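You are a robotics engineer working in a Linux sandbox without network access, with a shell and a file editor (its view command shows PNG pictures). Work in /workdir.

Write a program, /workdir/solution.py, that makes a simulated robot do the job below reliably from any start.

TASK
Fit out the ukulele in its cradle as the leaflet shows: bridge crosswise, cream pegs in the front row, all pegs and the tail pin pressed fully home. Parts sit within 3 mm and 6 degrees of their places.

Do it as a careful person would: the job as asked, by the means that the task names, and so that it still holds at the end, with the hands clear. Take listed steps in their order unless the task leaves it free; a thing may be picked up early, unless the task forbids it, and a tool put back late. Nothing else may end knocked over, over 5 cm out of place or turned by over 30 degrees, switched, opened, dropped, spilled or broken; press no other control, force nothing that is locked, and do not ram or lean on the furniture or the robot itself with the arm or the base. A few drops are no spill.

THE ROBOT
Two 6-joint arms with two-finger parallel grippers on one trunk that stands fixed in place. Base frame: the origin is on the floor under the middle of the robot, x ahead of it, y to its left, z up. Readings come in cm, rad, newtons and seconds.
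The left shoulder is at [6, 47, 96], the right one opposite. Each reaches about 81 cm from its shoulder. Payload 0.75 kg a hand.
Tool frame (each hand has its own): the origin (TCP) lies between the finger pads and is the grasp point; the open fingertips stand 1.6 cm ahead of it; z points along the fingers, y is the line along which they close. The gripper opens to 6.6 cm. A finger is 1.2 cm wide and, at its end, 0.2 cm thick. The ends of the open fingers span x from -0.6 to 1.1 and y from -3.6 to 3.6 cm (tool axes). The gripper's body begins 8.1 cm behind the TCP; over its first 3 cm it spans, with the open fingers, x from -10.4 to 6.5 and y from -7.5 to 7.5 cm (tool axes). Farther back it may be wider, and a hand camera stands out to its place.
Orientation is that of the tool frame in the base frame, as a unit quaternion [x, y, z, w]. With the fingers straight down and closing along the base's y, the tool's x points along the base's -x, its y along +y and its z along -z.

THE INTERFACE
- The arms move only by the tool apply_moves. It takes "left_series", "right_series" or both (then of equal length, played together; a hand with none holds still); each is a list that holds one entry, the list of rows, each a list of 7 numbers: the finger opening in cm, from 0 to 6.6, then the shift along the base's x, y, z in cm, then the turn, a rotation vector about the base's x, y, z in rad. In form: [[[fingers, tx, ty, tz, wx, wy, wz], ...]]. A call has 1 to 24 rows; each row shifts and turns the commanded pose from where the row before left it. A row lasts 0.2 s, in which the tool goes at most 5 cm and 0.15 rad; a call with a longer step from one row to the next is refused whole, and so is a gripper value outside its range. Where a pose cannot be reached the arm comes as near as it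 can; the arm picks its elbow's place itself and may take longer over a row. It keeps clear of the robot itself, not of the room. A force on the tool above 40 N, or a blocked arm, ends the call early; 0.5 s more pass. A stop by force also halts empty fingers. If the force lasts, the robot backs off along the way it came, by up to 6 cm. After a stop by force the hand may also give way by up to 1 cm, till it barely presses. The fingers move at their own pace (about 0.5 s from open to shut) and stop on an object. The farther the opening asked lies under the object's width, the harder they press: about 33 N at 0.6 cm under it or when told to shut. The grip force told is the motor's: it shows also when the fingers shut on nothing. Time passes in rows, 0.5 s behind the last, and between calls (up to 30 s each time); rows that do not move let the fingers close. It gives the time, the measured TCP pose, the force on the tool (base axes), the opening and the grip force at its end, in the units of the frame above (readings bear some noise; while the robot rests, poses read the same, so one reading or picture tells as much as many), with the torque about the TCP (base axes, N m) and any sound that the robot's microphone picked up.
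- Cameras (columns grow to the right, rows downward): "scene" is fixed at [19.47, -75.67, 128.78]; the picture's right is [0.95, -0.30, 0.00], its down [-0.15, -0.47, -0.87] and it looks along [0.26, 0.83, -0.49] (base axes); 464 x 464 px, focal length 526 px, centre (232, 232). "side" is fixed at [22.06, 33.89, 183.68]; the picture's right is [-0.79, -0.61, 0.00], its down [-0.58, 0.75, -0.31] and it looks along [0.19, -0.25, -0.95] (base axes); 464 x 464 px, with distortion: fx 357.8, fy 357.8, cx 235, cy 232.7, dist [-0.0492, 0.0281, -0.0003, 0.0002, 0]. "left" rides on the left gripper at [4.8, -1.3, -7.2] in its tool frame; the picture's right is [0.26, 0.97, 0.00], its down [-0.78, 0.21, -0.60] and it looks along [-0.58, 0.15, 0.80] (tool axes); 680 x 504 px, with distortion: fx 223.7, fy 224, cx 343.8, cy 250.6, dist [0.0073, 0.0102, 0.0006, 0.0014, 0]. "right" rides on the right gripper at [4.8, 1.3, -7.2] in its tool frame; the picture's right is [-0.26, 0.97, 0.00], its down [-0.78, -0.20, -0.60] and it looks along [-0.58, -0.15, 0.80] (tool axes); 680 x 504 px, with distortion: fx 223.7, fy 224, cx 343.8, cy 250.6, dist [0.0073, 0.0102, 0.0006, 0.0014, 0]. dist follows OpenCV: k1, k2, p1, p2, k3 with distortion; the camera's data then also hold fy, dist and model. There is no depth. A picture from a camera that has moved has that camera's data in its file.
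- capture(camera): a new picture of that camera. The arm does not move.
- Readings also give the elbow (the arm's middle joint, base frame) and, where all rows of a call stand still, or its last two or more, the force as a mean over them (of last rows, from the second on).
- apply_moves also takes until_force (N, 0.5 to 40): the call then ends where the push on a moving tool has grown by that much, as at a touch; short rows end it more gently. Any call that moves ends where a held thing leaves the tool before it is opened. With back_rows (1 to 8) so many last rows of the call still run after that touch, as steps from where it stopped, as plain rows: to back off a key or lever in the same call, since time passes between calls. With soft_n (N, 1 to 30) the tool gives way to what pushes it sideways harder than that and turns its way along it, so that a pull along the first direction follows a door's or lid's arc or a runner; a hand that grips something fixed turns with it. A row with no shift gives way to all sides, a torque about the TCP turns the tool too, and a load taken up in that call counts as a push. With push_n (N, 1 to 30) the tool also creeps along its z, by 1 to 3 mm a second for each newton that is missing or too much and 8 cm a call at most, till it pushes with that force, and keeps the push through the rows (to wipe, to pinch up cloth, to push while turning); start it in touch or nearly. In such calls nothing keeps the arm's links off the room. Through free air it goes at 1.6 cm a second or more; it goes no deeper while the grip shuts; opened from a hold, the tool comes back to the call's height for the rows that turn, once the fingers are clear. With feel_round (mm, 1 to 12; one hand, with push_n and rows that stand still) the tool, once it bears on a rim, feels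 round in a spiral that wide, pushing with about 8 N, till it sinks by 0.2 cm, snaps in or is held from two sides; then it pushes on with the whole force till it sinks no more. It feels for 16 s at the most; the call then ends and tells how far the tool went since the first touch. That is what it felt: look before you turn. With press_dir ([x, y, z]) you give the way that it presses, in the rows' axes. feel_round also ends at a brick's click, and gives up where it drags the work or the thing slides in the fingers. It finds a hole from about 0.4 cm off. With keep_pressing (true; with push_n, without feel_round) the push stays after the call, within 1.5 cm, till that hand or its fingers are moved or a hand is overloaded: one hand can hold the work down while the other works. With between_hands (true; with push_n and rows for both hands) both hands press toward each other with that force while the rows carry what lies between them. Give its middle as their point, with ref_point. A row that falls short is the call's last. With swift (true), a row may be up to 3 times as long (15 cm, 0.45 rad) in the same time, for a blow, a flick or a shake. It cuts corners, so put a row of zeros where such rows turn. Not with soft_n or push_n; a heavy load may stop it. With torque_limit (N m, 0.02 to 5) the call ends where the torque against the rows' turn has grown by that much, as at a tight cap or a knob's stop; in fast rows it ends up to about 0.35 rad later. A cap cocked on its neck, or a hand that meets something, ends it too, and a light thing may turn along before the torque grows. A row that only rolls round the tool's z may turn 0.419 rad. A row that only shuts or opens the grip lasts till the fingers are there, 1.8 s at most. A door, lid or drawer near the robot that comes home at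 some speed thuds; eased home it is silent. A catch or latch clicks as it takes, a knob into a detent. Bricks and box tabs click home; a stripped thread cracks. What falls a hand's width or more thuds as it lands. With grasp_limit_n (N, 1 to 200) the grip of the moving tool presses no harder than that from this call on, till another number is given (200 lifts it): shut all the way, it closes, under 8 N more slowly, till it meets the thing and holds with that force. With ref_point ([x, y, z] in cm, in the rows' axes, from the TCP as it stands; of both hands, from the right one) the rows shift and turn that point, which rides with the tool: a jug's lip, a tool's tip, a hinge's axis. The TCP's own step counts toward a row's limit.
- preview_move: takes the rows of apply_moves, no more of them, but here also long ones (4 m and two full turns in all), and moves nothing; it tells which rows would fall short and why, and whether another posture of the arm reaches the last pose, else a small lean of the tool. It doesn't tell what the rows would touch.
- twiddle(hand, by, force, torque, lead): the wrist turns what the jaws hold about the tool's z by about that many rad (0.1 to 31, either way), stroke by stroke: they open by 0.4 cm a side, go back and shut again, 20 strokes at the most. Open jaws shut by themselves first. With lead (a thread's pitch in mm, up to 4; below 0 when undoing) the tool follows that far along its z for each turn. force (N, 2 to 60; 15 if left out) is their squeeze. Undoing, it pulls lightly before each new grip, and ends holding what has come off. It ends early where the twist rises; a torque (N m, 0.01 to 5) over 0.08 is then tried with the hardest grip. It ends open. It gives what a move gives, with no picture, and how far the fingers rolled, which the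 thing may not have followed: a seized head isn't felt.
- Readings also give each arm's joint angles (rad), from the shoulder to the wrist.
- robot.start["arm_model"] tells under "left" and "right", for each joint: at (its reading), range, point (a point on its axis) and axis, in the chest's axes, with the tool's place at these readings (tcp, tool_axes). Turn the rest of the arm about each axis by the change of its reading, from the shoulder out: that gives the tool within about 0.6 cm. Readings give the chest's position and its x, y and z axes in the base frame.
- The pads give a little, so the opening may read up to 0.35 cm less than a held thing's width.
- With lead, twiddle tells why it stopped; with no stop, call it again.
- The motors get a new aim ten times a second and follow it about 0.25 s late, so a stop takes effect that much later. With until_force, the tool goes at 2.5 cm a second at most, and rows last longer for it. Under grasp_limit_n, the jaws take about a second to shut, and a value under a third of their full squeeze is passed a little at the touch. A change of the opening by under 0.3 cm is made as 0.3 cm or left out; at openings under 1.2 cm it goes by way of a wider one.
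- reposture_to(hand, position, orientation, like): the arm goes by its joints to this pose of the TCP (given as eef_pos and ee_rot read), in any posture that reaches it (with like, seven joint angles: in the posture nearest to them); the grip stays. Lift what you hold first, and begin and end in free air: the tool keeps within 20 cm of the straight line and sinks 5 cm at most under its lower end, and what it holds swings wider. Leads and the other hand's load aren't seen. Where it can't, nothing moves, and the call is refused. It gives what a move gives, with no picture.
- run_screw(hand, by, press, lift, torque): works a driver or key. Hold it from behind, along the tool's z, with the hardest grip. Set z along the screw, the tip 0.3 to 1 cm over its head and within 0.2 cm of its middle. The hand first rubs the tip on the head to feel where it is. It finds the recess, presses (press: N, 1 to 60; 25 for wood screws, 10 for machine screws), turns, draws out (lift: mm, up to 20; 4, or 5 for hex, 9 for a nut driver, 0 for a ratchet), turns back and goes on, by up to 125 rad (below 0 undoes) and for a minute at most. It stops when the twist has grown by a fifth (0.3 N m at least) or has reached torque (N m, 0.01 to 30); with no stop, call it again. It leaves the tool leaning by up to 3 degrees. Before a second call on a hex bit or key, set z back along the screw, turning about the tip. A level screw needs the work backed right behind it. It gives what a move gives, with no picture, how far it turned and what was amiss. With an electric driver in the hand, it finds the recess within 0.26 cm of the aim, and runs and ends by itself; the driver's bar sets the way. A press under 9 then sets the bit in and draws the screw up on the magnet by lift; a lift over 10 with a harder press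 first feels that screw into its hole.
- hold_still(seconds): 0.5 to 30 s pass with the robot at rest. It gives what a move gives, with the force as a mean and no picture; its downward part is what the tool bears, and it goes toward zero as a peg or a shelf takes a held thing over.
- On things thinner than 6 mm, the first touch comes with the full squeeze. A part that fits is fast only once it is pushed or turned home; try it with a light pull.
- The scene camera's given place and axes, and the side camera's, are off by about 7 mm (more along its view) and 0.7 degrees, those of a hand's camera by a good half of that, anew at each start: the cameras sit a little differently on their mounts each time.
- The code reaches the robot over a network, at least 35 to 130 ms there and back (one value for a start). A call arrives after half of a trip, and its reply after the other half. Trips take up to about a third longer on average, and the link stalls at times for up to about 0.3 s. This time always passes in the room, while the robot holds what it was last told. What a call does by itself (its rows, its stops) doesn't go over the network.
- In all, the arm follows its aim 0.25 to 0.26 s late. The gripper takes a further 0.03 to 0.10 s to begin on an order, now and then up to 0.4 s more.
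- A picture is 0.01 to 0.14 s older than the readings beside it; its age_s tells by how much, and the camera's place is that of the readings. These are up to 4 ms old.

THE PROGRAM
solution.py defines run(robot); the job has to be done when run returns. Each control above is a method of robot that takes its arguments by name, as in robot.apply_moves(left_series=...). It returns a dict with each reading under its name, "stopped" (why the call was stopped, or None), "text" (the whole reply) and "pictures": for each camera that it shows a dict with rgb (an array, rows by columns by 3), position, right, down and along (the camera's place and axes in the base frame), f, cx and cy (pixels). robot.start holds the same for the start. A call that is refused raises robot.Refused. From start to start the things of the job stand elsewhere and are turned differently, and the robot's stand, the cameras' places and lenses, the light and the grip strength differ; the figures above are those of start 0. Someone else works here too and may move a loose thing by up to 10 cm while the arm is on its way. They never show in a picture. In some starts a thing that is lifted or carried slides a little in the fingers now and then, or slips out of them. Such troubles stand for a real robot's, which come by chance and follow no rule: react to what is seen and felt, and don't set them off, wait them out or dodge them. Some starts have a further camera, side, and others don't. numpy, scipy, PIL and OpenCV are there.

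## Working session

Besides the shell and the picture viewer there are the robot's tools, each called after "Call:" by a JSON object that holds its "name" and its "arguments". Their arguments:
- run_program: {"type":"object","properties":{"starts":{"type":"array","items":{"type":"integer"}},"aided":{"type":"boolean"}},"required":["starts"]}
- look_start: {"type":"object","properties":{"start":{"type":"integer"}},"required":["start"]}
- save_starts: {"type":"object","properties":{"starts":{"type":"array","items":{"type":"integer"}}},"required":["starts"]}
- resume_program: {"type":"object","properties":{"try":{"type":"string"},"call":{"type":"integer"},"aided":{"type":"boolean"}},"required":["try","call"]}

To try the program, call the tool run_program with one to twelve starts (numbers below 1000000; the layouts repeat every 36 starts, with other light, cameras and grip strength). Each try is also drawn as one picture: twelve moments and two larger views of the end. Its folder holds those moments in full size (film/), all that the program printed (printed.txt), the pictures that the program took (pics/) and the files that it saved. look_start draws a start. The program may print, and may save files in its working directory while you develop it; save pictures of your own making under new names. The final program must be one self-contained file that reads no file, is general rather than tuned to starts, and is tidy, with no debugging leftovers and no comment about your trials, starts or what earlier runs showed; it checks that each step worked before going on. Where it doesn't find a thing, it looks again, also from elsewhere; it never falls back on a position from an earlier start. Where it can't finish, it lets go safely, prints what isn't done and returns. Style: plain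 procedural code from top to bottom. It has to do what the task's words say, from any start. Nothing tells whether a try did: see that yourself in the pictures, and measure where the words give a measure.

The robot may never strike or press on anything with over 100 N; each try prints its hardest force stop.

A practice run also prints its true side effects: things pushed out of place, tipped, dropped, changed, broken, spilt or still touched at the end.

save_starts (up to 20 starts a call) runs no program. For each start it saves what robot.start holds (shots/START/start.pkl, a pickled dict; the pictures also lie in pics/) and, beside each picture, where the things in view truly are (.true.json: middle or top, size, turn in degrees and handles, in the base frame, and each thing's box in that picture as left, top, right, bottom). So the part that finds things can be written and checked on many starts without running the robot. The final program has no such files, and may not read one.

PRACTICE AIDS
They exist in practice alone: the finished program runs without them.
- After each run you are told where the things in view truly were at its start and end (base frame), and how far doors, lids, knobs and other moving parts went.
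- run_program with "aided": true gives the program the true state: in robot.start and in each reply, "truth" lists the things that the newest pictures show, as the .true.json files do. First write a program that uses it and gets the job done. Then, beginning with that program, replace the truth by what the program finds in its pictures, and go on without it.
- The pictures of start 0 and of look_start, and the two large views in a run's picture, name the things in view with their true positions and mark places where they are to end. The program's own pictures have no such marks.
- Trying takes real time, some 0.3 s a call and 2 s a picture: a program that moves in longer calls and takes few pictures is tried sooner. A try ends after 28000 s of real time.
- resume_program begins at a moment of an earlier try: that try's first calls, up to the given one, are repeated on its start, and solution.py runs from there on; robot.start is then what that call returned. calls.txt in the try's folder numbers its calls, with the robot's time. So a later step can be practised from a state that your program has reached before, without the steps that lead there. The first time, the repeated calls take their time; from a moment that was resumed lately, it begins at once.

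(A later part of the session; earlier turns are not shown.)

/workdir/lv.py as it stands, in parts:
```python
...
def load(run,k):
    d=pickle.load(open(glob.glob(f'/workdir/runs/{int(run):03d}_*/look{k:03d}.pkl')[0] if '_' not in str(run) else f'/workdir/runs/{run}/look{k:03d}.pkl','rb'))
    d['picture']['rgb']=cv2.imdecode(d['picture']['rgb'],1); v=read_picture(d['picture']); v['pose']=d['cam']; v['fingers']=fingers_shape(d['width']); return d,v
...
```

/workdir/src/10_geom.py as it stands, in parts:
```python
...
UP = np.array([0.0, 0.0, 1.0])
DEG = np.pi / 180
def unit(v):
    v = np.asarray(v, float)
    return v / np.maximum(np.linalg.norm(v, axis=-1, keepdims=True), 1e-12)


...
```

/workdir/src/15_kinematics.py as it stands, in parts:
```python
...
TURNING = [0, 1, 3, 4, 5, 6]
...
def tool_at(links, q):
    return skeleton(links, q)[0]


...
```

```bash
cd /workdir && cat > t23.py <<'E'
from eng import *
D=pickle.load(open('runs/015_start12/x3.pkl','rb')); a0=D[0]['aim']; q0=D[0]['q']; L=D[0]['links']; print(q0, (a0-q0)/DEG)
np.set_printoptions(precision=2,suppress=True,linewidth=200)
T0=tool_at(L,q0); out=unit((T0[:3,3]-L['shoulder'])*[1,1,0]); B=np.array([out,np.cross(UP,out),UP])
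for d in D[:46]:
    j=int(d['tag'][-1]) if d['tag'][-1].isdigit() else 4
    print(d['tag'][:5],'%.2f'%((d['aim']-a0)[j]/DEG),(d['q']-q0)/DEG,B@(tool_at(L,d['q'])-T0)[:3,3],(B@d['F']).round(),B@d['M'])
E
python3 t23.py | sed -E 's/  +/ /g; s/\[ /[/g; s/-?0\. /0 /g'
```

```text
[0.473 0.694 1.136 -0.051 1.116 0.265] [0.045 -0.482 0.393 -0.015 -0.746 0.038]
start 0.00 [0 0 0 0 0 0.] [0 0 0.] [3. 1. 6.] [0.01 0.44 -0.03]
zero 0.00 [0 -0.02 0.14 0 -0.12 0.01] [-0.02 0 -0.05] [2. 0 6.] [0.02 0.38 -0.01]
zero 0.00 [0 0.09 0.01 0 0.02 0 ] [-0.02 0 -0.09] [0 -1. 4.] [0.04 0.37 -0.01]
zero 0.00 [0 0.16 -0.07 0 0.14 -0.01] [-0.04 0 -0.13] [0 -1. 4.] [0 0.29 0.01]
zero 0.00 [0.02 0.12 0.09 0 0.02 0.03] [-0.07 0.02 -0.17] [0 -1. 4.] [-0.01 0.33 0 ]
zero 0.00 [0.03 0.12 0.16 -0.01 -0.05 0.04] [-0.08 0.03 -0.21] [-1. 0 3.] [0.01 0.27 0 ]
step4 0.15 [0.02 0.1 0.47 -0.01 -0.4 0.02] [-0.1 0.02 -0.34] [8. -1. 5.] [0 0.43 -0.02]
step4 0.30 [0.03 0.11 0.54 -0.01 -0.42 0.04] [-0.13 0.03 -0.39] [2. 0 4.] [-0.07 0.09 0.02]
step4 0.45 [0.04 0.08 0.62 -0.01 -0.47 0.05] [-0.15 0.04 -0.4 ] [4. 0 3.] [-0.08 0.02 0.02]
step4 0.60 [0.04 0.14 0.58 -0.01 -0.37 0.05] [-0.17 0.04 -0.44] [6. 0 4.] [-0.03 0.17 0 ]
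step4 0.75 [0.04 0.05 0.9 -0.01 -0.55 0.05] [-0.25 0.03 -0.53] [4. 0 3.] [-0.11 -0.06 0.04]
step4 0.90 [0.04 0.17 0.71 -0.01 0.27 0.05] [-0.46 0.02 -0.59] [-13. 0 -0.] [-0.06 -0.39 0.04]
step4 1.05 [0.04 0.18 0.72 -0.01 0.25 0.05] [-0.46 0.02 -0.6 ] [-6. 1. 1.] [-0.08 -0.23 -0.01]
step4 1.20 [0.04 0.17 0.77 -0.01 0.21 0.06] [-0.47 0.03 -0.62] [5. 0 3.] [-0.05 0.01 0.04]
step4 1.35 [0.05 0.18 0.81 -0.02 0.33 0.07] [-0.53 0.04 -0.66] [-4. 0 0.] [-0.1 -0.4 0.02]
step4 1.50 [0.05 0.31 0.59 -0.01 0.65 0.05] [-0.55 0.04 -0.68] [6. 0 2.] [-0.05 -0.1 -0.02]
step4 1.35 [0.06 0.3 0.64 -0.01 0.61 0.06] [-0.56 0.04 -0.7 ] [-10 0 -0.] [-0.03 -0.41 0.04]
step4 1.20 [0.06 0.22 0.81 -0.02 0.41 0.07] [-0.56 0.04 -0.7 ] [-9. -1. -1.] [-0.04 -0.35 0.04]
step4 1.05 [0.06 0.23 0.81 -0.02 0.4 0.07] [-0.56 0.04 -0.71] [-9. -1. 0.] [-0.09 -0.27 0.02]
step4 0.90 [0.03 0.22 0.83 0.22 0.27 0.05] [-0.52 0.09 -0.71] [-4. 0 3.] [-0.08 0.38 -0.01]
step4 0.75 [0.04 0.27 0.8 0.22 0.25 0.05] [-0.51 0.09 -0.74] [-3. 1. 2.] [-0.08 0.35 -0.02]
step4 0.60 [0.07 0.27 0.8 0.1 -0.21 0.09] [-0.35 0.1 -0.71] [4. -1. 4.] [0.06 0.39 0.01]
step4 0.45 [0.06 0.36 0.68 0.1 -0.06 0.07] [-0.36 0.09 -0.74] [-1. 1. 2.] [0.08 0.3 -0.01]
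step4 0.30 [0.06 0.44 0.51 0.11 0.13 0.06] [-0.36 0.09 -0.74] [-10 1. 1.] [0.03 0.09 -0.02]
step4 0.15 [0.06 0.4 0.58 0.1 -0.01 0.07] [-0.34 0.09 -0.73] [-19. 0 -1.] [0.06 -0.13 0 ]
step4 0.00 [0.06 0.4 0.62 0.1 -0.55 0.07] [-0.17 0.09 -0.71] [-1. 0 3.] [0.09 0.25 -0.05]
step0 0.05 [0.06 0.32 0.79 0.1 -0.77 0.07] [-0.17 0.09 -0.72] [-2. 0 2.] [0.05 0.24 0.03]
step0 0.10 [0.06 0.33 0.81 0.1 -0.8 0.07] [-0.17 0.09 -0.74] [8. 0 2.] [0.08 0.42 -0.02]
step0 0.15 [0.07 0.41 0.69 0.12 -0.64 0.06] [-0.17 0.11 -0.76] [0 -1. 2.] [0.07 0.28 -0.03]
step0 0.20 [0.08 0.43 0.67 0.12 -0.65 0.07] [-0.17 0.12 -0.77] [-1. 0 1.] [0.07 0.24 0.01]
step0 0.25 [0.2 0.28 0.99 -0.01 -0.93 0.05] [-0.2 0.2 -0.78] [-16. -1. -1.] [0.06 -0.31 -0.05]
step0 0.30 [0.22 0.32 0.92 -0.02 -0.89 0.06] [-0.18 0.21 -0.78] [-8. -1. -1.] [0.1 -0.14 -0.02]
step0 0.35 [0.23 0.41 0.75 -0.01 -0.7 0.06] [-0.18 0.22 -0.79] [-7. 0 0.] [0.08 -0.13 0 ]
step0 0.40 [0.31 0.54 0.46 0 -0.3 0.02] [-0.19 0.31 -0.77] [-18. -1. -2.] [0.06 -0.42 0 ]
step0 0.45 [0.42 0.51 0.51 -0.06 -0.39 0.02] [-0.19 0.39 -0.77] [-13. -1. -2.] [0.06 -0.31 0.02]
step0 0.50 [0.42 0.54 0.44 -0.06 -0.35 0.02] [-0.17 0.4 -0.76] [-12. 0 -1.] [0.09 -0.32 0.02]
step0 0.45 [0.43 0.46 0.59 -0.07 -0.54 0.04] [-0.17 0.41 -0.76] [3. 0 3.] [0.07 0.2 -0.03]
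step0 0.40 [0.44 0.54 0.48 -0.06 -0.39 0.04] [-0.18 0.41 -0.78] [3. -1. 2.] [0.07 0.16 -0.03]
step0 0.35 [0.44 0.55 0.49 -0.06 -0.4 0.04] [-0.18 0.41 -0.79] [-8. 1. 1.] [0.04 -0.2 0.02]
step0 0.30 [0.43 0.48 0.62 -0.07 -0.58 0.04] [-0.17 0.41 -0.79] [-7. -1. -0.] [0.06 -0.19 0 ]
step0 0.25 [0.42 0.48 0.64 -0.07 -0.61 0.03] [-0.17 0.4 -0.8 ] [0 1. 1.] [0.01 0.05 -0.04]
step0 0.20 [0.4 0.52 0.56 -0.06 -0.51 0 ] [-0.17 0.37 -0.8 ] [-9. 0 0.] [0.03 -0.17 -0.05]
step0 0.15 [0.38 0.53 0.54 -0.06 -0.5 -0.01] [-0.17 0.36 -0.8 ] [-8. 0 0.] [0.03 -0.17 -0.06]
step0 0.10 [0.26 0.57 0.47 -0.05 -0.47 -0.08] [-0.15 0.24 -0.8 ] [-1. 1. 2.] [-0.01 0.03 -0.05]
step0 0.05 [0.25 0.56 0.51 -0.08 -0.49 0.03] [-0.16 0.22 -0.81] [0 0 2.] [0.02 0.02 -0.06]
step0 0.00 [0.16 0.55 0.56 0 -0.54 0 ] [-0.17 0.16 -0.83] [-2. 0 0.] [-0.1 0.17 0.09]
```

```bash
cd /workdir && cat > t24.py <<'E'
from eng import *
D=pickle.load(open('runs/015_start12/x3.pkl','rb')); L=D[0]['links']
np.set_printoptions(precision=3,suppress=True,linewidth=200)
QR=np.array([np.array(d['qr'])[TURNING] for d in D]); Q=np.array([d['q'] for d in D]); A=np.array([d['aim'] for d in D])
print('derived-read',((Q-QR)/DEG).mean(0),((Q-QR)/DEG).std(0))
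P=np.array([tool_at(L,a)[:3,3]-tool_at(L,b)[:3,3] for a,b in zip(Q,QR)]); print('pos',P.mean(0),P.std(0))
for k in list(range(0,26,1)): print(D[k]['tag'],((A[k]-A[0])[4]/DEG).round(2),np.round((QR[k]-QR[0])/DEG/0.0879).astype(int),np.round(D[k]['F'][0]),end=' |' if k%2==0 else '\n')
E
python3 t24.py | sed -E 's/  +/ /g; s/\[ /[/g'; tail -32 runs/015_start12/printed.txt | grep -i right | cut -c1-200
```

```text
derived-read [0.005 0.018 -0.023 -0.001 0.004 0.005] [0.041 0.044 0.121 0.009 0.091 0.044]
pos [0.004 0.007 -0.006] [0.029 0.034 0.039]
start 0.0 [0 0 0 0 0 0] 2.0 |zero 0.0 [0 0 0 0 0 0] 1.0
zero 0.0 [0 1 0 0 0 0] 0.0 |zero 0.0 [0 1 1 0 0 0] 0.0
zero 0.0 [0 1 1 0 0 0] 1.0 |zero 0.0 [0 1 1 0 0 0] -1.0
step4 0.15 [0 1 5 0 -4 0] 7.0 |step4 0.3 [0 2 5 0 -4 0] 2.0
step4 0.45 [0 2 5 0 -4 0] 4.0 |step4 0.6 [0 2 6 0 -4 0] 5.0
step4 0.75 [0 2 7 0 -4 0] 4.0 |step4 0.9 [0 2 7 0 5 0] -12.0
step4 1.05 [0 2 7 0 5 0] -6.0 |step4 1.2 [0 2 7 0 5 0] 5.0
step4 1.35 [0 2 7 0 7 0] -4.0 |step4 1.5 [0 3 8 0 7 0] 5.0
step4 1.35 [0 3 8 0 7 0] -9.0 |step4 1.2 [0 3 7 0 7 0] -8.0
step4 1.05 [0 3 7 0 7 0] -8.0 |step4 0.9 [0 3 7 3 5 0] -3.0
step4 0.75 [0 3 7 3 5 0] -3.0 |step4 0.6 [0 3 7 1 0 0] 4.0
step4 0.45 [0 3 8 1 0 0] -1.0 |step4 0.3 [0 5 8 1 0 0] -9.0
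step4 0.15 [0 5 7 1 0 0] -17.0 |step4 0.0 [0 5 7 1 -6 0] -1.0
right_eef_pos: [56.86, -22.0, 88.02]
right_ee_rot: [-0.112, 0.988, 0.013, 0.101]
right_contact_force: [2.0, 1.6, 5.9]
right_torque: [-0.19, 0.4, -0.03]
right_width: 6.6
right_grip_force: 0.0
right_joint angles: [0.473, 0.693, 0.0, 1.138, -0.051, 1.114, 0.265]
right_elbow: [27.09, -36.18, 115.3]
right joints allow a turn about the tool's z of: [2.793, -3.316]
right_eef_pos: [56.71, -22.37, 86.92]
right_ee_rot: [-0.109, 0.99, 0.01, 0.092]
right_contact_force: [-7.1, -4.6, -1.0]
right_torque: [0.14, -0.1, -0.02]
right_width: 6.6
right_grip_force: 0.0
right_joint angles: [0.468, 0.705, 0.0, 1.15, -0.049, 1.107, 0.265]
right_elbow: [27.38, -36.19, 114.99]
```

```bash
cd /workdir; wc -c src/*.py dev/*.py; cat src/00_head.py src/10_geom.py src/15_kinematics.py
```

```text
  193 src/00_head.py
 1932 src/10_geom.py
 2894 src/15_kinematics.py
 3012 src/20_shapes.py
13403 src/30_vision.py
 7492 src/35_things.py
11473 src/40_scene.py
 8594 src/50_arm.py
 5040 src/60_plan.py
 4115 src/70_survey.py
12170 src/75_hands.py
 2446 src/80_job.py
 4878 dev/hooks.py
 2443 dev/x1.py
 1254 dev/x2.py
 1338 dev/x3.py
 3632 dev/x4.py
86309 total
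"""Fits out the Tahitian ukulele in its cradle, in the order of the leaflet."""
import cv2
import numpy as np
from scipy.spatial import ConvexHull
from scipy.spatial.transform import Rotation

# ---------------------------------------------------------------- poses (4 x 4 matrices, cm)

UP = np.array([0.0, 0.0, 1.0])
DEG = np.pi / 180


def unit(v):
    v = np.asarray(v, float)
    return v / np.maximum(np.linalg.norm(v, axis=-1, keepdims=True), 1e-12)


def pose(place=(0, 0, 0), axes=np.eye(3)):
    T = np.eye(4)
    T[:3, :3], T[:3, 3] = axes, place
    return T


def turn(rotvec):
    return Rotation.from_rotvec(np.reshape(rotvec, (-1, 3))).as_matrix().reshape(np.shape(rotvec) + (3,))


def spin(axis, degrees):
    return pose(axes=turn(np.eye(3)["xyz".index(axis)] * degrees * DEG))


def inv(T):
    return pose(-T[:3, :3].T @ T[:3, 3], T[:3, :3].T)


def carry(T, points):
    return np.asarray(points, float) @ T[:3, :3].T + T[:3, 3]


def shifted(T, shift):
    return pose(T[:3, 3] + shift, T[:3, :3])


def twisted(T, twist):
    """T shifted by twist[:3] and turned by twist[3:] about its own origin, in the outer axes."""
    return pose(T[:3, 3] + twist[:3], turn(twist[3:]) @ T[:3, :3])


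def twist_to(A, B):
    return np.r_[B[:3, 3] - A[:3, 3], Rotation.from_matrix(B[:3, :3] @ A[:3, :3].T).as_rotvec()]


def skew(v):
    v = np.asarray(v, float)
    o = np.zeros(v.shape[:-1])
    rows = [[o, -v[..., 2], v[..., 1]], [v[..., 2], o, -v[..., 0]], [-v[..., 1], v[..., 0], o]]
    return np.stack([np.stack(r, -1) for r in rows], -2)


def spread(shift, degrees, axes=np.eye(3)):
    """Covariance of a twist from its deviations along and about the given axes."""
    A = np.kron(np.eye(2), axes)
    return A @ np.diag(np.r_[np.ones(3) * shift, np.ones(3) * degrees * DEG] ** 2) @ A.T


def lever(cov, arm):
    """The covariance of a twist, taken about a point that lies `arm` from its pivot."""
    A = np.eye(6)
    A[:3, 3:] = -skew(arm)
    return A @ cov @ A.T


def heading(T):
    return np.arctan2(T[1, 0], T[0, 0]) / DEG


def lean(T):
    return np.arccos(np.clip(T[2, 2], -1, 1)) / DEG


# ---------------------------------------------------------------- arm kinematics

TURNING = [0, 1, 3, 4, 5, 6]
WRIST_AXES = np.array([[0.0, 0.0, 1.0], [0.0, 1.0, 0.0], [-1.0, 0.0, 0.0]])


def about(axis, angles):
    return turn(np.multiply.outer(angles, np.eye(3)[axis]))


def links_of(start, hand):
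    """Lengths and joint limits of an arm, from the robot's own model."""
    model = start["arm_model"][hand]
    points, at = np.array(model["point"]), np.array(model["at"])
    upper, ahead = points[3] - points[1], np.cross(model["axis"][1], UP)
    return dict(shoulder=points[1] + start["chest position"], upper=np.linalg.norm(upper),
                rest=np.arctan2(upper[2], upper @ ahead) + at[1], fore=np.linalg.norm(points[5] - points[3]),
                hand=np.linalg.norm(model["tcp"] - points[5]), sense=model["axis"][0][2], limits=np.array(model["range"])[TURNING])


def skeleton(links, q):
    """The tool's pose, and a point and the direction of each joint's axis."""
    s = links["sense"]
    waist = about(2, s * q[0])
    fore = waist @ about(1, q[1] + q[2] - np.pi / 2) @ about(0, s * q[3])
    hand = fore @ about(1, q[4]) @ about(0, s * q[5])
    elbow = links["shoulder"] + links["upper"] * (waist @ about(1, q[1] - links["rest"]))[:, 0]
    wrist = elbow + links["fore"] * fore[:, 0]
    points = np.array([links["shoulder"], links["shoulder"], elbow, wrist, wrist, wrist])
    axes = np.array([s * UP, waist[:, 1], waist[:, 1], s * fore[:, 0], fore[:, 1], s * hand[:, 0]])
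    return pose(wrist + links["hand"] * hand[:, 0], hand @ WRIST_AXES), points, axes


def tool_at(links, q):
    return skeleton(links, q)[0]


def within_reach(links, q, bend):
    """The joints inside their limits, the hand drawn in till the elbow has that bend at least."""
    q = q + max(0, bend - q[2]) * np.array([0, -0.5, 1, 0, -0.5, 0])
    return np.clip(q, links["limits"][:, 0] + 0.04, links["limits"][:, 1] - 0.04)


def joints_for(links, T):
    """Joint angles, elbow up, for one tool pose or a stack of them. Out of reach the elbow comes out straight."""
    s, a, b = links["sense"], links["upper"], links["fore"]
    wrist = T[..., :3, 3] - links["hand"] * T[..., :3, 2] - links["shoulder"]
    far = np.linalg.norm(wrist, axis=-1)
    bearing, rise = np.arctan2(wrist[..., 1], wrist[..., 0]), np.arcsin(wrist[..., 2] / far)
    upper = rise + np.arccos(np.clip((a * a + far * far - b * b) / (2 * a * far), -1, 1))
    fore = rise - np.arccos(np.clip((b * b + far * far - a * a) / (2 * b * far), -1, 1))
    M = np.swapaxes(about(2, bearing) @ about(1, -fore), -1, -2) @ T[..., :3, :3] @ WRIST_AXES.T
    shoulder = links["rest"] - upper
    return np.stack([s * bearing, shoulder, np.pi / 2 - fore - shoulder, s * np.arctan2(M[..., 1, 0], -M[..., 2, 0]),
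                     np.arccos(np.clip(M[..., 0, 0], -1, 1)), s * np.arctan2(M[..., 0, 1], M[..., 0, 2])], -1)
```

```bash
cd /workdir; cat src/50_arm.py src/60_plan.py
```

```text
# ---------------------------------------------------------------- the arms
# A joint rests short of its aim by its sag and friction. That lag is learnt for either way of moving and added to the aim.

LAGS = np.array([[0, -1.1, -0.5, 0, 0, 0], [0.11, 1.05, 0.45, 0.15, 0.25, 0.14]]).T * DEG
LAG_DOUBT = np.array([[0.1, 0.4, 0.4, 0.15, 0.2, 0.15], [0.05, 0.25, 0.15, 0.08, 0.1, 0.08]]).T * DEG
LAG_SCATTER = np.array([0.1, 0.16, 0.19, 0.14, 0.18, 0.16]) * DEG
LAG_DRIFT = np.array([0.01, 0.05, 0.06, 0.04, 0.06, 0.05]) * DEG
STIFFNESS = np.array([43, 265, 227, 40, 50, 15]) * 100.0
WIDE_OPEN = 6.6
LEAST_BEND = 0.4


def camera_pose(picture):
    u, _, v = np.linalg.svd(np.array([picture["right"], picture["down"], picture["along"]]).T)
    return pose(picture["position"], u @ v)


def add_arm(world, hand):
    start = world["robot"].start
    links, q = links_of(start, hand), np.array(start[hand + "_joint angles"])[TURNING]
    mount = inv(tool_at(links, q)) @ camera_pose(start["pictures"][hand])
    arm = add_thing(world, hand, links=links, q=q, aim=q, lags=LAGS.copy(), lag_cov=LAG_DOUBT[..., None] ** 2 * np.eye(2), opening=WIDE_OPEN,
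                    width=start[hand + "_width"], mount=mount, told_mount=mount, looked_from=q, astray=True)
    put(world, arm, tool_at(links, q), spread(0.5, 3))
    return arm


def misreading(arm):
    return twist_to(tool_at(arm["links"], arm["q"]), arm["local"])


def as_read(arm, T):
    """What the arm reads when its tool is truly at T (one pose or a stack)."""
    error, T = misreading(arm), np.array(T)
    T[..., :3, 3] -= error[:3]
    T[..., :3, :3] = turn(-error[3:]) @ T[..., :3, :3]
    return T


def note_joints(arm, q):
    arm.update(local=twisted(tool_at(arm["links"], q), misreading(arm)), q=q)


def note(world, reply):
    for arm in world["arms"]:
        axes = Rotation.from_quat(reply[arm["name"] + "_ee_rot"]).as_matrix()
        note_joints(arm, joints_for(arm["links"], pose(reply[arm["name"] + "_eef_pos"], axes)))
        arm["width"] = reply[arm["name"] + "_width"]
    world["heard"] += str(reply.get("heard"))


def lag_terms(arm, q, way):
    """What sag and friction count for in the lags of joints that have moved that way. The shoulder's grow with the reach."""
    reach = np.linalg.norm((tool_at(arm["links"], q)[:3, 3] - arm["links"]["shoulder"])[:2])
    return np.c_[np.ones(6), way] * np.array([1, reach / 50, 1, 1, 1, 1])[:, None]


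def learn_lags(arm, way):
    terms = lag_terms(arm, arm["q"], way)
    for j in np.flatnonzero(way):
        cov, miss = arm["lag_cov"][j], arm["aim"][j] - arm["q"][j] - terms[j] @ arm["lags"][j]
        gain = cov @ terms[j] / max(terms[j] @ cov @ terms[j] + LAG_SCATTER[j] ** 2, abs(miss) * LAG_SCATTER[j] / 2)
        arm["lags"][j] += gain * miss
        cov -= np.outer(gain, terms[j] @ cov)


def send(world, arm, aims, **options):
    """Plays joint aims, a row each. True if they all ran."""
    rows = []
    for aim in aims:
        step = twist_to(tool_at(arm["links"], arm["aim"]), tool_at(arm["links"], aim))
        count = int(max(np.linalg.norm(step[:3]) / 4.8, np.linalg.norm(step[3:]) / 0.14)) + 1
        rows += [[float(arm["opening"]), *(step / count).tolist()]] * count
        arm["aim"] = aim
    for first in range(0, len(rows), 24):
        reply = world["robot"].apply_moves(**{arm["name"] + "_series": [rows[first:first + 24]]}, **options)
        note(world, reply)
        if reply["stopped"] or any("out of reach" in key for key in reply):
            for other in world["arms"]:
                other.update(aim=other["q"], astray=True)
            return False
    return True


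def bearing_down(arm, newtons):
    """How far the aim has to lie beyond the joints for the fingertips to press straight down with that force."""
    T, points, axes = skeleton(arm["links"], arm["q"])
    return np.cross(axes, carry(T, FINGERTIP) - points) @ (-newtons * UP) / STIFFNESS


def follow(world, arm, path, free=True, newtons=0):
    """Takes the joints along a path, ending with that push. In free air the lags are learnt from where they come to rest."""
    last, run, aims = arm["q"], np.zeros(6), []
    for k, q in enumerate(path):
        step = (q - last) * (np.abs(q - last) > 0.05 * DEG)
        last, run = last + step, step + run * (step * run >= 0)
        lag = (lag_terms(arm, q, np.sign(run)) * arm["lags"]).sum(1)
        aims += [] if aims else [arm["q"] + lag]
        aims.append(q + lag + bearing_down(arm, newtons * (k + 1) / len(path)))
    arm["lag_cov"][:, 0, 0] += LAG_DRIFT ** 2 * np.linalg.norm(np.abs(np.diff([arm["q"], *path], axis=0)).sum(0)) / DEG
    ran = send(world, arm, aims + aims[-1:])
    if ran and free and not arm["astray"]:
        learn_lags(arm, np.sign(run) * (np.abs(run) > 0.3 * DEG))
    return ran


def relax(world, arm):
    """Takes the push off whatever the hand bears on."""
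    follow(world, arm, [arm["q"]], free=False)


def path_through(arm, goals, pace):
    """Joint angles along straight lines through true poses of the tool, eased at each of them."""
    links, path = arm["links"], [arm["q"]]
    for goal in goals:
        a, b = path[-1], joints_for(links, as_read(arm, goal))
        A, B = tool_at(links, a), tool_at(links, b)
        count = 1 + int(np.ceil(1.5 * max(np.linalg.norm(B[:3, 3] - A[:3, 3]) / pace, np.abs(b - a).max() / 0.12)))
        for share in np.arange(1, count + 1) / count:
            share = share * share * (3 - 2 * share)
            path.append(joints_for(links, pose(A[:3, 3] + share * (B[:3, 3] - A[:3, 3]), tool_at(links, a + share * (b - a))[:3, :3])))
    return [within_reach(links, q, LEAST_BEND) for q in path[1:]]


def move(world, arm, *goals, pace=3.5, free=True, newtons=0):
    return follow(world, arm, path_through(arm, goals, pace), free, newtons)


def steer(world, arm, goal, within, free=True):
    """Moves till the readings have the tool at the goal."""
    for _ in range(4):
        if not move(world, arm, goal, pace=1.0, free=free) or np.linalg.norm(arm["local"][:3, 3] - goal[:3, 3]) < within:
            break


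def regain(world, arm):
    """After a stop the commanded pose is unknown: sets it anew, in free air."""
    for _ in range(3):
        if not arm["astray"]:
            return
        aim = within_reach(arm["links"], joints_for(arm["links"], shifted(tool_at(arm["links"], arm["q"]), 1.5 * UP)), 0.6)
        T = tool_at(arm["links"], aim)
        try:
            note(world, world["robot"].reposture_to(hand=arm["name"], position=T[:3, 3].tolist(), like=np.insert(aim, 2, 0).tolist(),
                                                    orientation=Rotation.from_matrix(T[:3, :3]).as_quat().tolist()))
            arm.update(aim=aim, astray=False)
        except world["robot"].Refused:
            send(world, arm, [aim + [0, -0.15, 0.2, 0, 0, 0]])


def fingers_to(world, arm, opening):
    arm["opening"] = float(np.clip(opening, 0, WIDE_OPEN))
    return send(world, arm, [arm["aim"]] * 3)


def look(world, arm):
    """A picture of the hand's camera, by which the hand is placed against the ukulele if that shows."""
    picture = world["robot"].capture(camera=arm["name"])["pictures"][arm["name"]]
    note_joints(arm, joints_for(arm["links"], camera_pose(picture) @ inv(arm["told_mount"])))
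    gone = twist_to(tool_at(arm["links"], arm["looked_from"]), tool_at(arm["links"], arm["q"]))
    far = np.linalg.norm(gone[:3]) + 8 * np.linalg.norm(gone[3:])
    loosen(world, arm, spread(min(0.05 + 0.025 * far, 0.5), min(0.15 + 0.07 * far, 1.5)))
    arm["looked_from"] = arm["q"]
    view = dict(read_picture(picture), arm=arm, pose=arm["local"] @ arm["mount"], fingers=fingers_shape(arm["width"]))
    if arm["mount"] is arm["told_mount"]:
        find_mount(world, view)
    view["placed"] = locate(world, view, world["things"]["ukulele"], least=0.55)
    return view


def find_mount(world, view):
    """Places the camera on its hand by the fingers in its picture."""
    arm = view["arm"]
    found = fit(dict(view, pose=arm["told_mount"]), view["fingers"], np.eye(4), lever(spread(0.35, 0.4), -arm["told_mount"][:3, 3]))
    if found["share"] > 0.7:
        arm["mount"] = inv(found["pose"]) @ arm["told_mount"]
        view["pose"] = arm["local"] @ arm["mount"]
        loosen(world, arm, spread(0.4, 0.4))


def pointing(arm, x, y, z, tilt):
    """The tool at a place, leaning out from its shoulder by that many degrees."""
    bearing = np.arctan2(*(np.array([x, y]) - arm["links"]["shoulder"][:2])[::-1])
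    return pose([x, y, z], about(2, bearing / 2) @ about(1, (180 - tilt) * DEG))


# ---------------------------------------------------------------- choosing hand, grip and way

HOPELESS = 50.0
FINGER_ROOM = 0.5


def gripper_points(opening):
    """Points on the gripper in the tool's frame, and the room that each needs below it."""
    fingers = [(x, side * (opening / 2 + share * (0.18 + 0.44 * back)), 1.6 - back) for back in (0, 0.5, 1.2, 2.2, 3.5, 5, 7)
               for x in np.linspace(-0.165 - 0.36 * back, 0.84 + 0.2 * back, 3 + int(back)) for share in (0, 1) for side in (-1, 1)]
    body = [(x, y, z) for x in np.linspace(-10.4, 6.5, 9) for y in np.linspace(-7.5, 7.5, 8) for z in (-8.1, -15)]
    points = np.array(fingers + body)
    return points, 0.12 * (1.6 - points[:, 2])


def widened(heights, by):
    size = 2 * int(round(by / MAP_STEP)) + 1
    return cv2.dilate(heights, cv2.getStructuringElement(cv2.MORPH_ELLIPSE, (size, size)))


def headroom(heights, tools, points, room):
    """The least gap under the points of each of a stack of tools."""
    placed = np.einsum("nij,kj->nki", tools[:, :3, :3], points) + tools[:, None, :3, 3]
    return (placed[..., 2] - under(heights, placed) - room).min(1)


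def strain(arm, tools):
    """How awkward each of a stack of tool poses is for the arm."""
    total = 0
    for q in (joints_for(arm["links"], tools), joints_for(arm["links"], as_read(arm, tools))):
        inside = np.minimum(q - arm["links"]["limits"][:, 0], arm["links"]["limits"][:, 1] - q).min(-1)
        excess = [(0.95 - q[..., 2]) / 0.3, (0.6 - q[..., 2]) / 0.08, (0.7 - q[..., 4]) / 0.3, (np.abs(q[..., 3]) - 0.7) / 0.7,
                  (np.abs(q[..., 5]) - 1.2) / 1.5, (0.2 - inside) / 0.05]
        total = total + sum(np.maximum(e, 0) ** 2 for e in excess) / 2 + HOPELESS * ((q[..., 2] < 0.3) | (q[..., 4] < 0.2))
    return total


def grips_of(part):
    """Poses of the tool in the part's frame, the width that each pinches, and its drawback."""
    grips = []
    for point, closing, width, drawback in part["pinches"]:
        for y in (closing, -closing):
            for tilt in range(-60, 61, 5):
                axes = turn(-y * tilt * DEG) @ np.c_[np.cross(y, -UP), y, -UP]
                grips.append((pose(point - axes @ FINGERTIP, axes), width, drawback + ((tilt - 12) / (30 if tilt > 12 else 18)) ** 2))
    return [np.array(column) for column in zip(*grips)]


def twins(part, T):
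    return np.array([T @ spin("z", degrees) for degrees in range(0, 360, part["alike"])])


def grip_costs(arm, grips, poses, heights, spare):
    """The cost of each grip on a part at each pose, with the fingers that much wider open than the part."""
    tools = poses[:, None] @ grips[0]
    costs = strain(arm, tools) + HOPELESS * ((tools[..., 2, 2] > -0.45) | (np.abs(tools[..., 2, 1]) > 0.4))
    for width in np.unique(grips[1]):
        rows = (costs < HOPELESS) & (grips[1] == width)
        for by, gap in ((0.2, 0.0), (0.6, 0.2)) if rows.any() else ():
            room = headroom(widened(heights, by), tools[rows], *gripper_points(min(width + spare, WIDE_OPEN)))
            costs[rows] += np.minimum((np.maximum(gap - room, 0) / 0.1) ** 2, 2 * HOPELESS if gap == 0 else 1.5)
    return costs


def plan_transfer(world, part, goals, start=None):
    """The best hand and grip to take the part from where it is, or from the start, to one of the goals."""
    heights, grips, starts, plans = height_map(world, part), grips_of(part), twins(part, place_of(part) if start is None else start), []
    for arm in world["arms"]:
        picks, places = grip_costs(arm, grips, starts, heights, 2 * FINGER_ROOM), grip_costs(arm, grips, goals, heights, FINGER_ROOM)
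        total = picks.min(0) + places.min(0) + grips[2]
        k = total.argmin()
        plans.append(dict(arm=arm, grip=grips[0][k], width=grips[1][k], cost=total[k], start=starts[picks[:, k].argmin()], goal=goals[places[:, k].argmin()]))
    return min(plans, key=lambda plan: plan["cost"])


def travel(world, arm, goal, load=None):
    """Takes the hand to the goal, as high over the things as it and its load need."""
    regain(world, arm)
    points, room = gripper_points(arm["width"])
    if load is not None:
        corners = carry(load["local"], corners_of(load["form"]))
        points, room = np.r_[points, corners], np.r_[room, np.zeros(len(corners))]
    heights, here, best = widened(height_map(world, load), 1.5), arm["local"], None
    for level in max(here[2, 3], goal[2, 3]) + np.array([0, 2, 4, 7, 11, 16]):
        way = [shifted(T, (level - T[2, 3]) * UP) for T in (here, goal)]
        path = path_through(dict(arm, q=joints_for(arm["links"], as_read(arm, way[0])), local=way[0]), way[1:], 1.5)
        tools = np.array([twisted(tool_at(arm["links"], q), misreading(arm)) for q in path])
        gap = min(headroom(heights, tools, points, room).min(), 1.5)
        if best is None or gap > best[0] + 0.1:
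            best = gap, [T for T, end in zip(way, (here, goal)) if level - end[2, 3] > 0.5]
        if gap >= 1.5:
            break
    return move(world, arm, *best[1], goal)
```

```bash
cd /workdir; cat src/75_hands.py src/80_job.py
```

```text
# ---------------------------------------------------------------- taking and letting go


def apart(A, B):
    twist = twist_to(A, B)
    return np.linalg.norm(twist[:3]), np.linalg.norm(twist[3:]) / DEG


def slackness(part, shift, degrees):
    """The covariance of a held part that may have slid or turned so much between the fingertips."""
    tool = part["on"]["local"]
    cov = spread(shift * np.array([1, 0.25, 1]), degrees * np.array([0.3, 1, 0.5]), tool[:3, :3])
    return lever(cov, place_of(part)[:3, 3] - carry(tool, FINGERTIP))


def held(part):
    return part["on"] is part.get("hand") and part["hand"]["width"] > 0.5 * part["pinched"]


def see_held(world, part):
    """A look at a held part and at what lies under it. False if the part is no longer in the hand."""
    if not held(part):
        return False
    view = look(world, part["hand"])
    if part["host"] is not world["things"]["ukulele"]:
        locate(world, view, part["host"])
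    loosen(world, part, slackness(part, 0.015, 0.4))
    any(locate(world, view, part, 0.45, slackness(part, *slack)) for slack in ((0.3, 8), (0.7, 20)))
    return True


def see_standing(world, arm, part):
    """A look at a part that stands free or in its holder."""
    view, holder = look(world, arm), part["on"]
    part["last"] = place_of(part)[:3, 3]
    if not holder.get("stocked"):
        return review(world, view, part)
    if locate(world, view, holder) | locate(world, view, part):
        return True
    holder.update(stocked=False, local=None)
    return False


def pick(world, part, plan):
    """Takes the part with the planned grip. False if it is not where the plan has it, or is not in the hand afterwards."""
    arm, planned = plan["arm"], place_of(part)
    grip = inv(planned) @ plan["start"] @ plan["grip"]
    call_up(world, arm)
    arm["opening"] = min(plan["width"] + 2 * FINGER_ROOM + 0.2, WIDE_OPEN)
    for height in (5, 1.8):
        travel(world, arm, shifted(place_of(part) @ grip, height * UP))
        if not see_standing(world, arm, part):
            return False
        shift, degrees = apart(planned, place_of(part))
        if shift > 2 or degrees > 12:
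            return False
    steer(world, arm, place_of(part) @ grip, 0.18)
    fingers_to(world, arm, 0)
    part.update(handled=True, hand=arm, pinched=plan["width"])
    off = (inv(arm["local"]) @ place_of(part) @ grip)[:3, 3] * [1, 0, 1]
    put(world, part, arm["local"] @ pose(off) @ inv(grip), np.zeros((6, 6)), arm)
    loosen(world, part, slackness(part, 0.1, 2))
    move(world, arm, shifted(arm["local"], 3 * UP), pace=1.0, free=False)
    return see_held(world, part)


def let_go(world, part, support):
    """Opens the fingers as wide as there is room for, and lifts the hand off the part."""
    arm, heights = part["hand"], widened(height_map(world, part), 0.2)
    relax(world, arm)
    openings = np.minimum(part["pinched"] + np.array([2.5, 1.6, 1.1, 0.7]), WIDE_OPEN)
    roomy = [w for w in openings if headroom(heights, arm["local"][None], *gripper_points(w))[0] > 0]
    put(world, part, place_of(part), spread(0.15, 3), support)
    part["left by"] = inv(place_of(part["host"])) @ arm["local"]
    fingers_to(world, arm, (roomy or openings[-1:])[0])
    move(world, arm, shifted(arm["local"], 3.5 * UP), pace=1.0, free=False)


# ---------------------------------------------------------------- setting a part into its seat

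RUN_UP = np.array([0.6, 0, 0, 0, 0.8, 0.8]) * DEG
WAIST, SHOULDER, PITCH, ROLL = 0, 1, 4, 5


def seat_of(part, lift=0.0):
    """The part's seat, turned the way round that is nearest to how the part is now."""
    seat = place_of(part["host"]) @ part["seat"]
    yaw = heading(inv(seat) @ place_of(part))
    return seat @ pose(lift * UP) @ spin("z", yaw if part["alike"] <= 15 else part["alike"] * round(yaw / part["alike"]))


def standing_over(part, goal):
    """How high the points of the part's foot are over where they would be at the goal, and how far aside at the most."""
    misses = carry(inv(goal) @ place_of(part), part["foot"]) - part["foot"]
    return misses[:, 2], np.linalg.norm(misses[:, :2], axis=1).max()


def joint_rates(part):
    """How a held part shifts, and turns about the vertical, with each joint."""
    arm = part["hand"]
    points, axes = skeleton(arm["links"], arm["q"])[1:]
    return np.c_[np.cross(axes, place_of(part)[:3, 3] - misreading(arm)[:3] - points), axes[:, 2]].T


def trim(world, part, goal):
    """Sets waist and wrist so that the shoulder alone will bring the held part down on the goal.
    A joint stops a little differently each time, so each takes run-ups till it stands right."""
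    arm, joints = part["hand"], [WAIST, SHOULDER, PITCH, ROLL]
    turning = 0 if part["alike"] <= 15 else np.linalg.norm(part["foot"], axis=1).max()
    for attempt in range(14):
        rates, change = joint_rates(part), np.zeros(6)
        change[joints] = np.linalg.solve(rates[:, joints], twist_to(place_of(part), goal)[[0, 1, 2, 5]])
        landing = rates - np.outer(rates[:, SHOULDER], rates[2] / rates[2, SHOULDER])
        off = np.abs(change) * np.linalg.norm(landing.T * [1, 1, 1, turning], axis=1) > part["leeway"] * (1 + attempt / 8)
        if not off.any():
            break
        end, run_up = arm["q"] + off * change.clip(-3 * DEG, 3 * DEG), off * RUN_UP * np.where(rates[2] > 1, -1, 1)
        if not follow(world, arm, [end - share * run_up for share in (1, 1, 2 / 3, 1 / 3, 0)]):
            break


def sink(world, part, by):
    """Lowers a held part by the shoulder alone, or raises it."""
    arm = part["hand"]
    end = arm["q"] - np.eye(6)[SHOULDER] * by / joint_rates(part)[2, SHOULDER]
    return follow(world, arm, np.linspace(arm["q"], end, 4)[1:], free=False)


def enter(world, part):
    """Pecks at the seat with the held part, looking before and after each peck, till its whole foot is in."""
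    arm, pecks = part["hand"], 0
    for _ in range(70):
        if not see_held(world, part):
            return False
        mouth = seat_of(part, part["depth"])
        heights, aside = standing_over(part, mouth)
        if heights.max() < -part["entry"] and aside < 0.35:
            return True
        if heights.min() < 0.15:
            move(world, arm, shifted(arm["local"], (0.55 - heights.min()) * UP), pace=0.4, free=False)
            regain(world, arm)
        elif aside > 0.45 or heights.max() > 1.1 or np.ptp(heights) > 0.12 or apart(mouth, place_of(part))[1] > 2:
            regain(world, arm)
            steer(world, arm, shifted(mouth, 0.55 * UP) @ inv(part["local"]), 0.25)
        else:
            angle, radius = 2.4 * pecks, 0.035 * np.sqrt(max(pecks - 2, 0))
            trim(world, part, shifted(mouth, [radius * np.cos(angle), radius * np.sin(angle), -0.03]))
            for depth in (0.1, 0.25):
                if standing_over(part, mouth)[0].max() > -part["entry"] - 0.03:
                    sink(world, part, standing_over(part, mouth)[0].max() + part["entry"] + depth)
            pecks += 1
    return False


def proud(part):
    return standing_over(part, seat_of(part))[0].max()


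def push_in(world, part):
    """Takes a part that has entered its seat down to the bottom."""
    for newtons in part["pushes"]:
        move(world, part["hand"], seat_of(part, -0.1) @ inv(part["local"]), pace=0.3, free=False, newtons=newtons)
        if not see_held(world, part) or proud(part) < part["home"]:
            break


def inspect(world, view, part):
    """Measures how high and how straight a part sits in its seat. False if it does not show there."""
    if part["host"] is not world["things"]["ukulele"]:
        locate(world, view, part["host"])
    T = seat_of(part, np.clip(standing_over(part, seat_of(part))[0].mean(), 0, part["depth"]))
    put(world, part, T, spread([0.03, 0.03, 0.2], [2, 2, 8 if part["alike"] <= 15 else 0.5]), part["host"])
    return locate(world, view, part)


def at_home(part):
    return proud(part) < part["home"] and lean(inv(seat_of(part)) @ place_of(part)) < 4


def overlook(world, part):
    """Brings the hand that left a part back over it."""
    call_up(world, part["hand"])
    travel(world, part["hand"], shifted(place_of(part["host"]) @ part["left by"], 3.5 * UP))


def press(world, part, newtons):
    """Presses on top of a part with the shut fingers."""
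    arm = part["hand"]
    axes = arm["local"][:3, :3]
    tip = axes @ (FINGERTIP - [np.clip(8 * axes[2, 0], -0.45, 0.45), 0, 0])
    top = corners_of(part["form"])[:, 2].max()
    regain(world, arm)
    arm["opening"] = 0
    for gap in (1.2, 0.4):
        steer(world, arm, pose(carry(place_of(part), top * UP) + gap * UP - tip, axes), 0.12)
        look(world, arm)
    move(world, arm, pose(carry(seat_of(part), top * UP) - tip, axes), pace=0.3, free=False, newtons=newtons)
    relax(world, arm)
    arm["opening"] = min(part["pinched"] + 1.5, WIDE_OPEN)
    move(world, arm, shifted(arm["local"], 2.5 * UP), pace=1.0, free=False)


def make_sure(world, part):
    """Checks that a part that the hand stands over is home, and presses it while it is in its seat but too high."""
    for newtons in (*part["presses"], None):
        if not inspect(world, look(world, part["hand"]), part):
            return False
        if at_home(part) or newtons is None or standing_over(part, seat_of(part))[0].min() > part["depth"] - 0.1:
            return at_home(part)
        press(world, part, newtons)


def install(world, part, goal):
    """Carries the held part to its seat, sets it in and lets go. False if it did not get in."""
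    travel(world, part["hand"], shifted(goal, (part["depth"] + 1.8) * UP) @ inv(part["local"]), part)
    if not enter(world, part):
        return False
    push_in(world, part)
    let_go(world, part, part["host"])
    return True


# ---------------------------------------------------------------- setting a part down on the table


def bare_spots(world, arm, part):
    """Places in the middle of the table with room for the part, by a fresh picture."""
    call_up(world, arm)
    travel(world, arm, pointing(arm, *STATIONS[arm["name"]][1]))
    view, level = look(world, arm), place_of(world["things"]["table"])[2, 3]
    spots = np.array([(x, y, level) for x in range(30, 56, 2) for y in range(-24, 25, 2)])
    room = np.linalg.norm(part["foot"], axis=1).max() + 2.2
    rings = np.vstack([at_height(circle(radius, n=16), 0) for radius in np.arange(0.3, room + 0.5, 0.5)])
    return spots[lookup(paint_map(view, PAINT["table"]), project(view, spots[:, None] + rings), cv2.BORDER_CONSTANT).mean(1) > 0.97]


def plan_relay(world, part, seats):
    """The best plan to stand the part on the table somewhere from where a hand takes it well to its seat."""
    nearest = min(world["arms"], key=lambda arm: np.linalg.norm(arm["links"]["shoulder"] - place_of(part)[:3, 3]))
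    spots = bare_spots(world, nearest, part)
    best = dict(cost=np.inf)
    while len(spots):
        spot = spots[np.argmin(np.linalg.norm(spots[:, :2] - [42, 0], axis=1))]
        spots = spots[np.linalg.norm(spots - spot, axis=1) > 5]
        for yaw in range(0, part["alike"], 45):
            T = pose(spot) @ spin("z", yaw)
            plan = plan_transfer(world, part, twins(part, T))
            if plan["cost"] < best["cost"]:
                plan["cost"] += plan_transfer(world, part, seats, T)["cost"]
                best = min(best, plan, key=lambda plan: plan["cost"])
    return dict(best, relay=True)


def set_down(world, part, goal):
    """Stands the held part on the table at the goal."""
    arm, table = part["hand"], world["things"]["table"]
    travel(world, arm, shifted(goal, 2 * UP) @ inv(part["local"]), part)
    for gap in (0.8, 0.6):
        if not see_held(world, part):
            return False
        steer(world, arm, shifted(goal, (place_of(table)[2, 3] + gap - goal[2, 3]) * UP) @ inv(part["local"]), 0.25)
    for _ in range(6):
        before = place_of(part)[2, 3]
        sink(world, part, 0.4)
        if before - place_of(part)[2, 3] < 0.1 and before < place_of(table)[2, 3] + 0.35:
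            break
    let_go(world, part, table)
    return review(world, look(world, arm), part)


# ---------------------------------------------------------------- the job

AWKWARD = 12.0


def missing(world):
    return [thing for thing in world["things"].values() if not known(thing)]


def find(world, part):
    """Looks for a part round where it last was, then over the whole table."""
    if "last" in part:
        arm = min(world["arms"], key=lambda arm: np.linalg.norm(arm["links"]["shoulder"] - part["last"]))
        for dx, dy, z in ((-4, 0, 88), (-9, 7, 91), (-9, -7, 91), (-14, 0, 94), (3, 0, 92)):
            call_up(world, arm)
            arm["opening"] = WIDE_OPEN
            travel(world, arm, pointing(arm, part["last"][0] + dx, part["last"][1] + dy, z, 5))
            take_stock(world, look(world, arm))
            if known(part):
                return True
    for jitter in (0, 3, -3):
        survey(world, lambda arm, k: known(part), jitter)
    return known(part)


def fit_part(world, part):
    """Takes a part to its seat, by way of the table if no one grip will do, and starts anew when it goes astray."""
    for _ in range(8):
        if not known(part) and not find(world, part):
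            return False
        seats = twins(part, place_of(part["host"]) @ part["seat"] @ pose(0.2 * UP))
        plan = plan_transfer(world, part, seats)
        if plan["cost"] > AWKWARD:
            relay = plan_relay(world, part, seats)
            plan = relay if relay["cost"] + AWKWARD / 2 < plan["cost"] else plan
        if plan["cost"] > HOPELESS:
            return False
        if not pick(world, part, plan):
            pass
        elif "relay" in plan:
            set_down(world, part, plan["goal"])
        elif install(world, part, plan["goal"]) and make_sure(world, part):
            return True
        if part["on"] is plan["arm"]:
            part.update(last=place_of(part)[:3, 3], local=None, on=None)
            fingers_to(world, plan["arm"], WIDE_OPEN)
    return False


def run(robot):
    world = set_up(robot)
    for arm in world["arms"]:
        regain(world, arm)
    survey(world, lambda arm, k: k >= 3 and (arm["name"] == "left" or not missing(world)))
    for part in world["parts"]:
        part["done"] = part["host"].get("done", True) and fit_part(world, part)
    for arm in world["arms"]:
        park(world, arm)
    undone = [part["name"] for part in world["parts"] if not part["done"]]
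    print("Not done: " + ", ".join(undone) if undone else "The ukulele is fitted out.")
```

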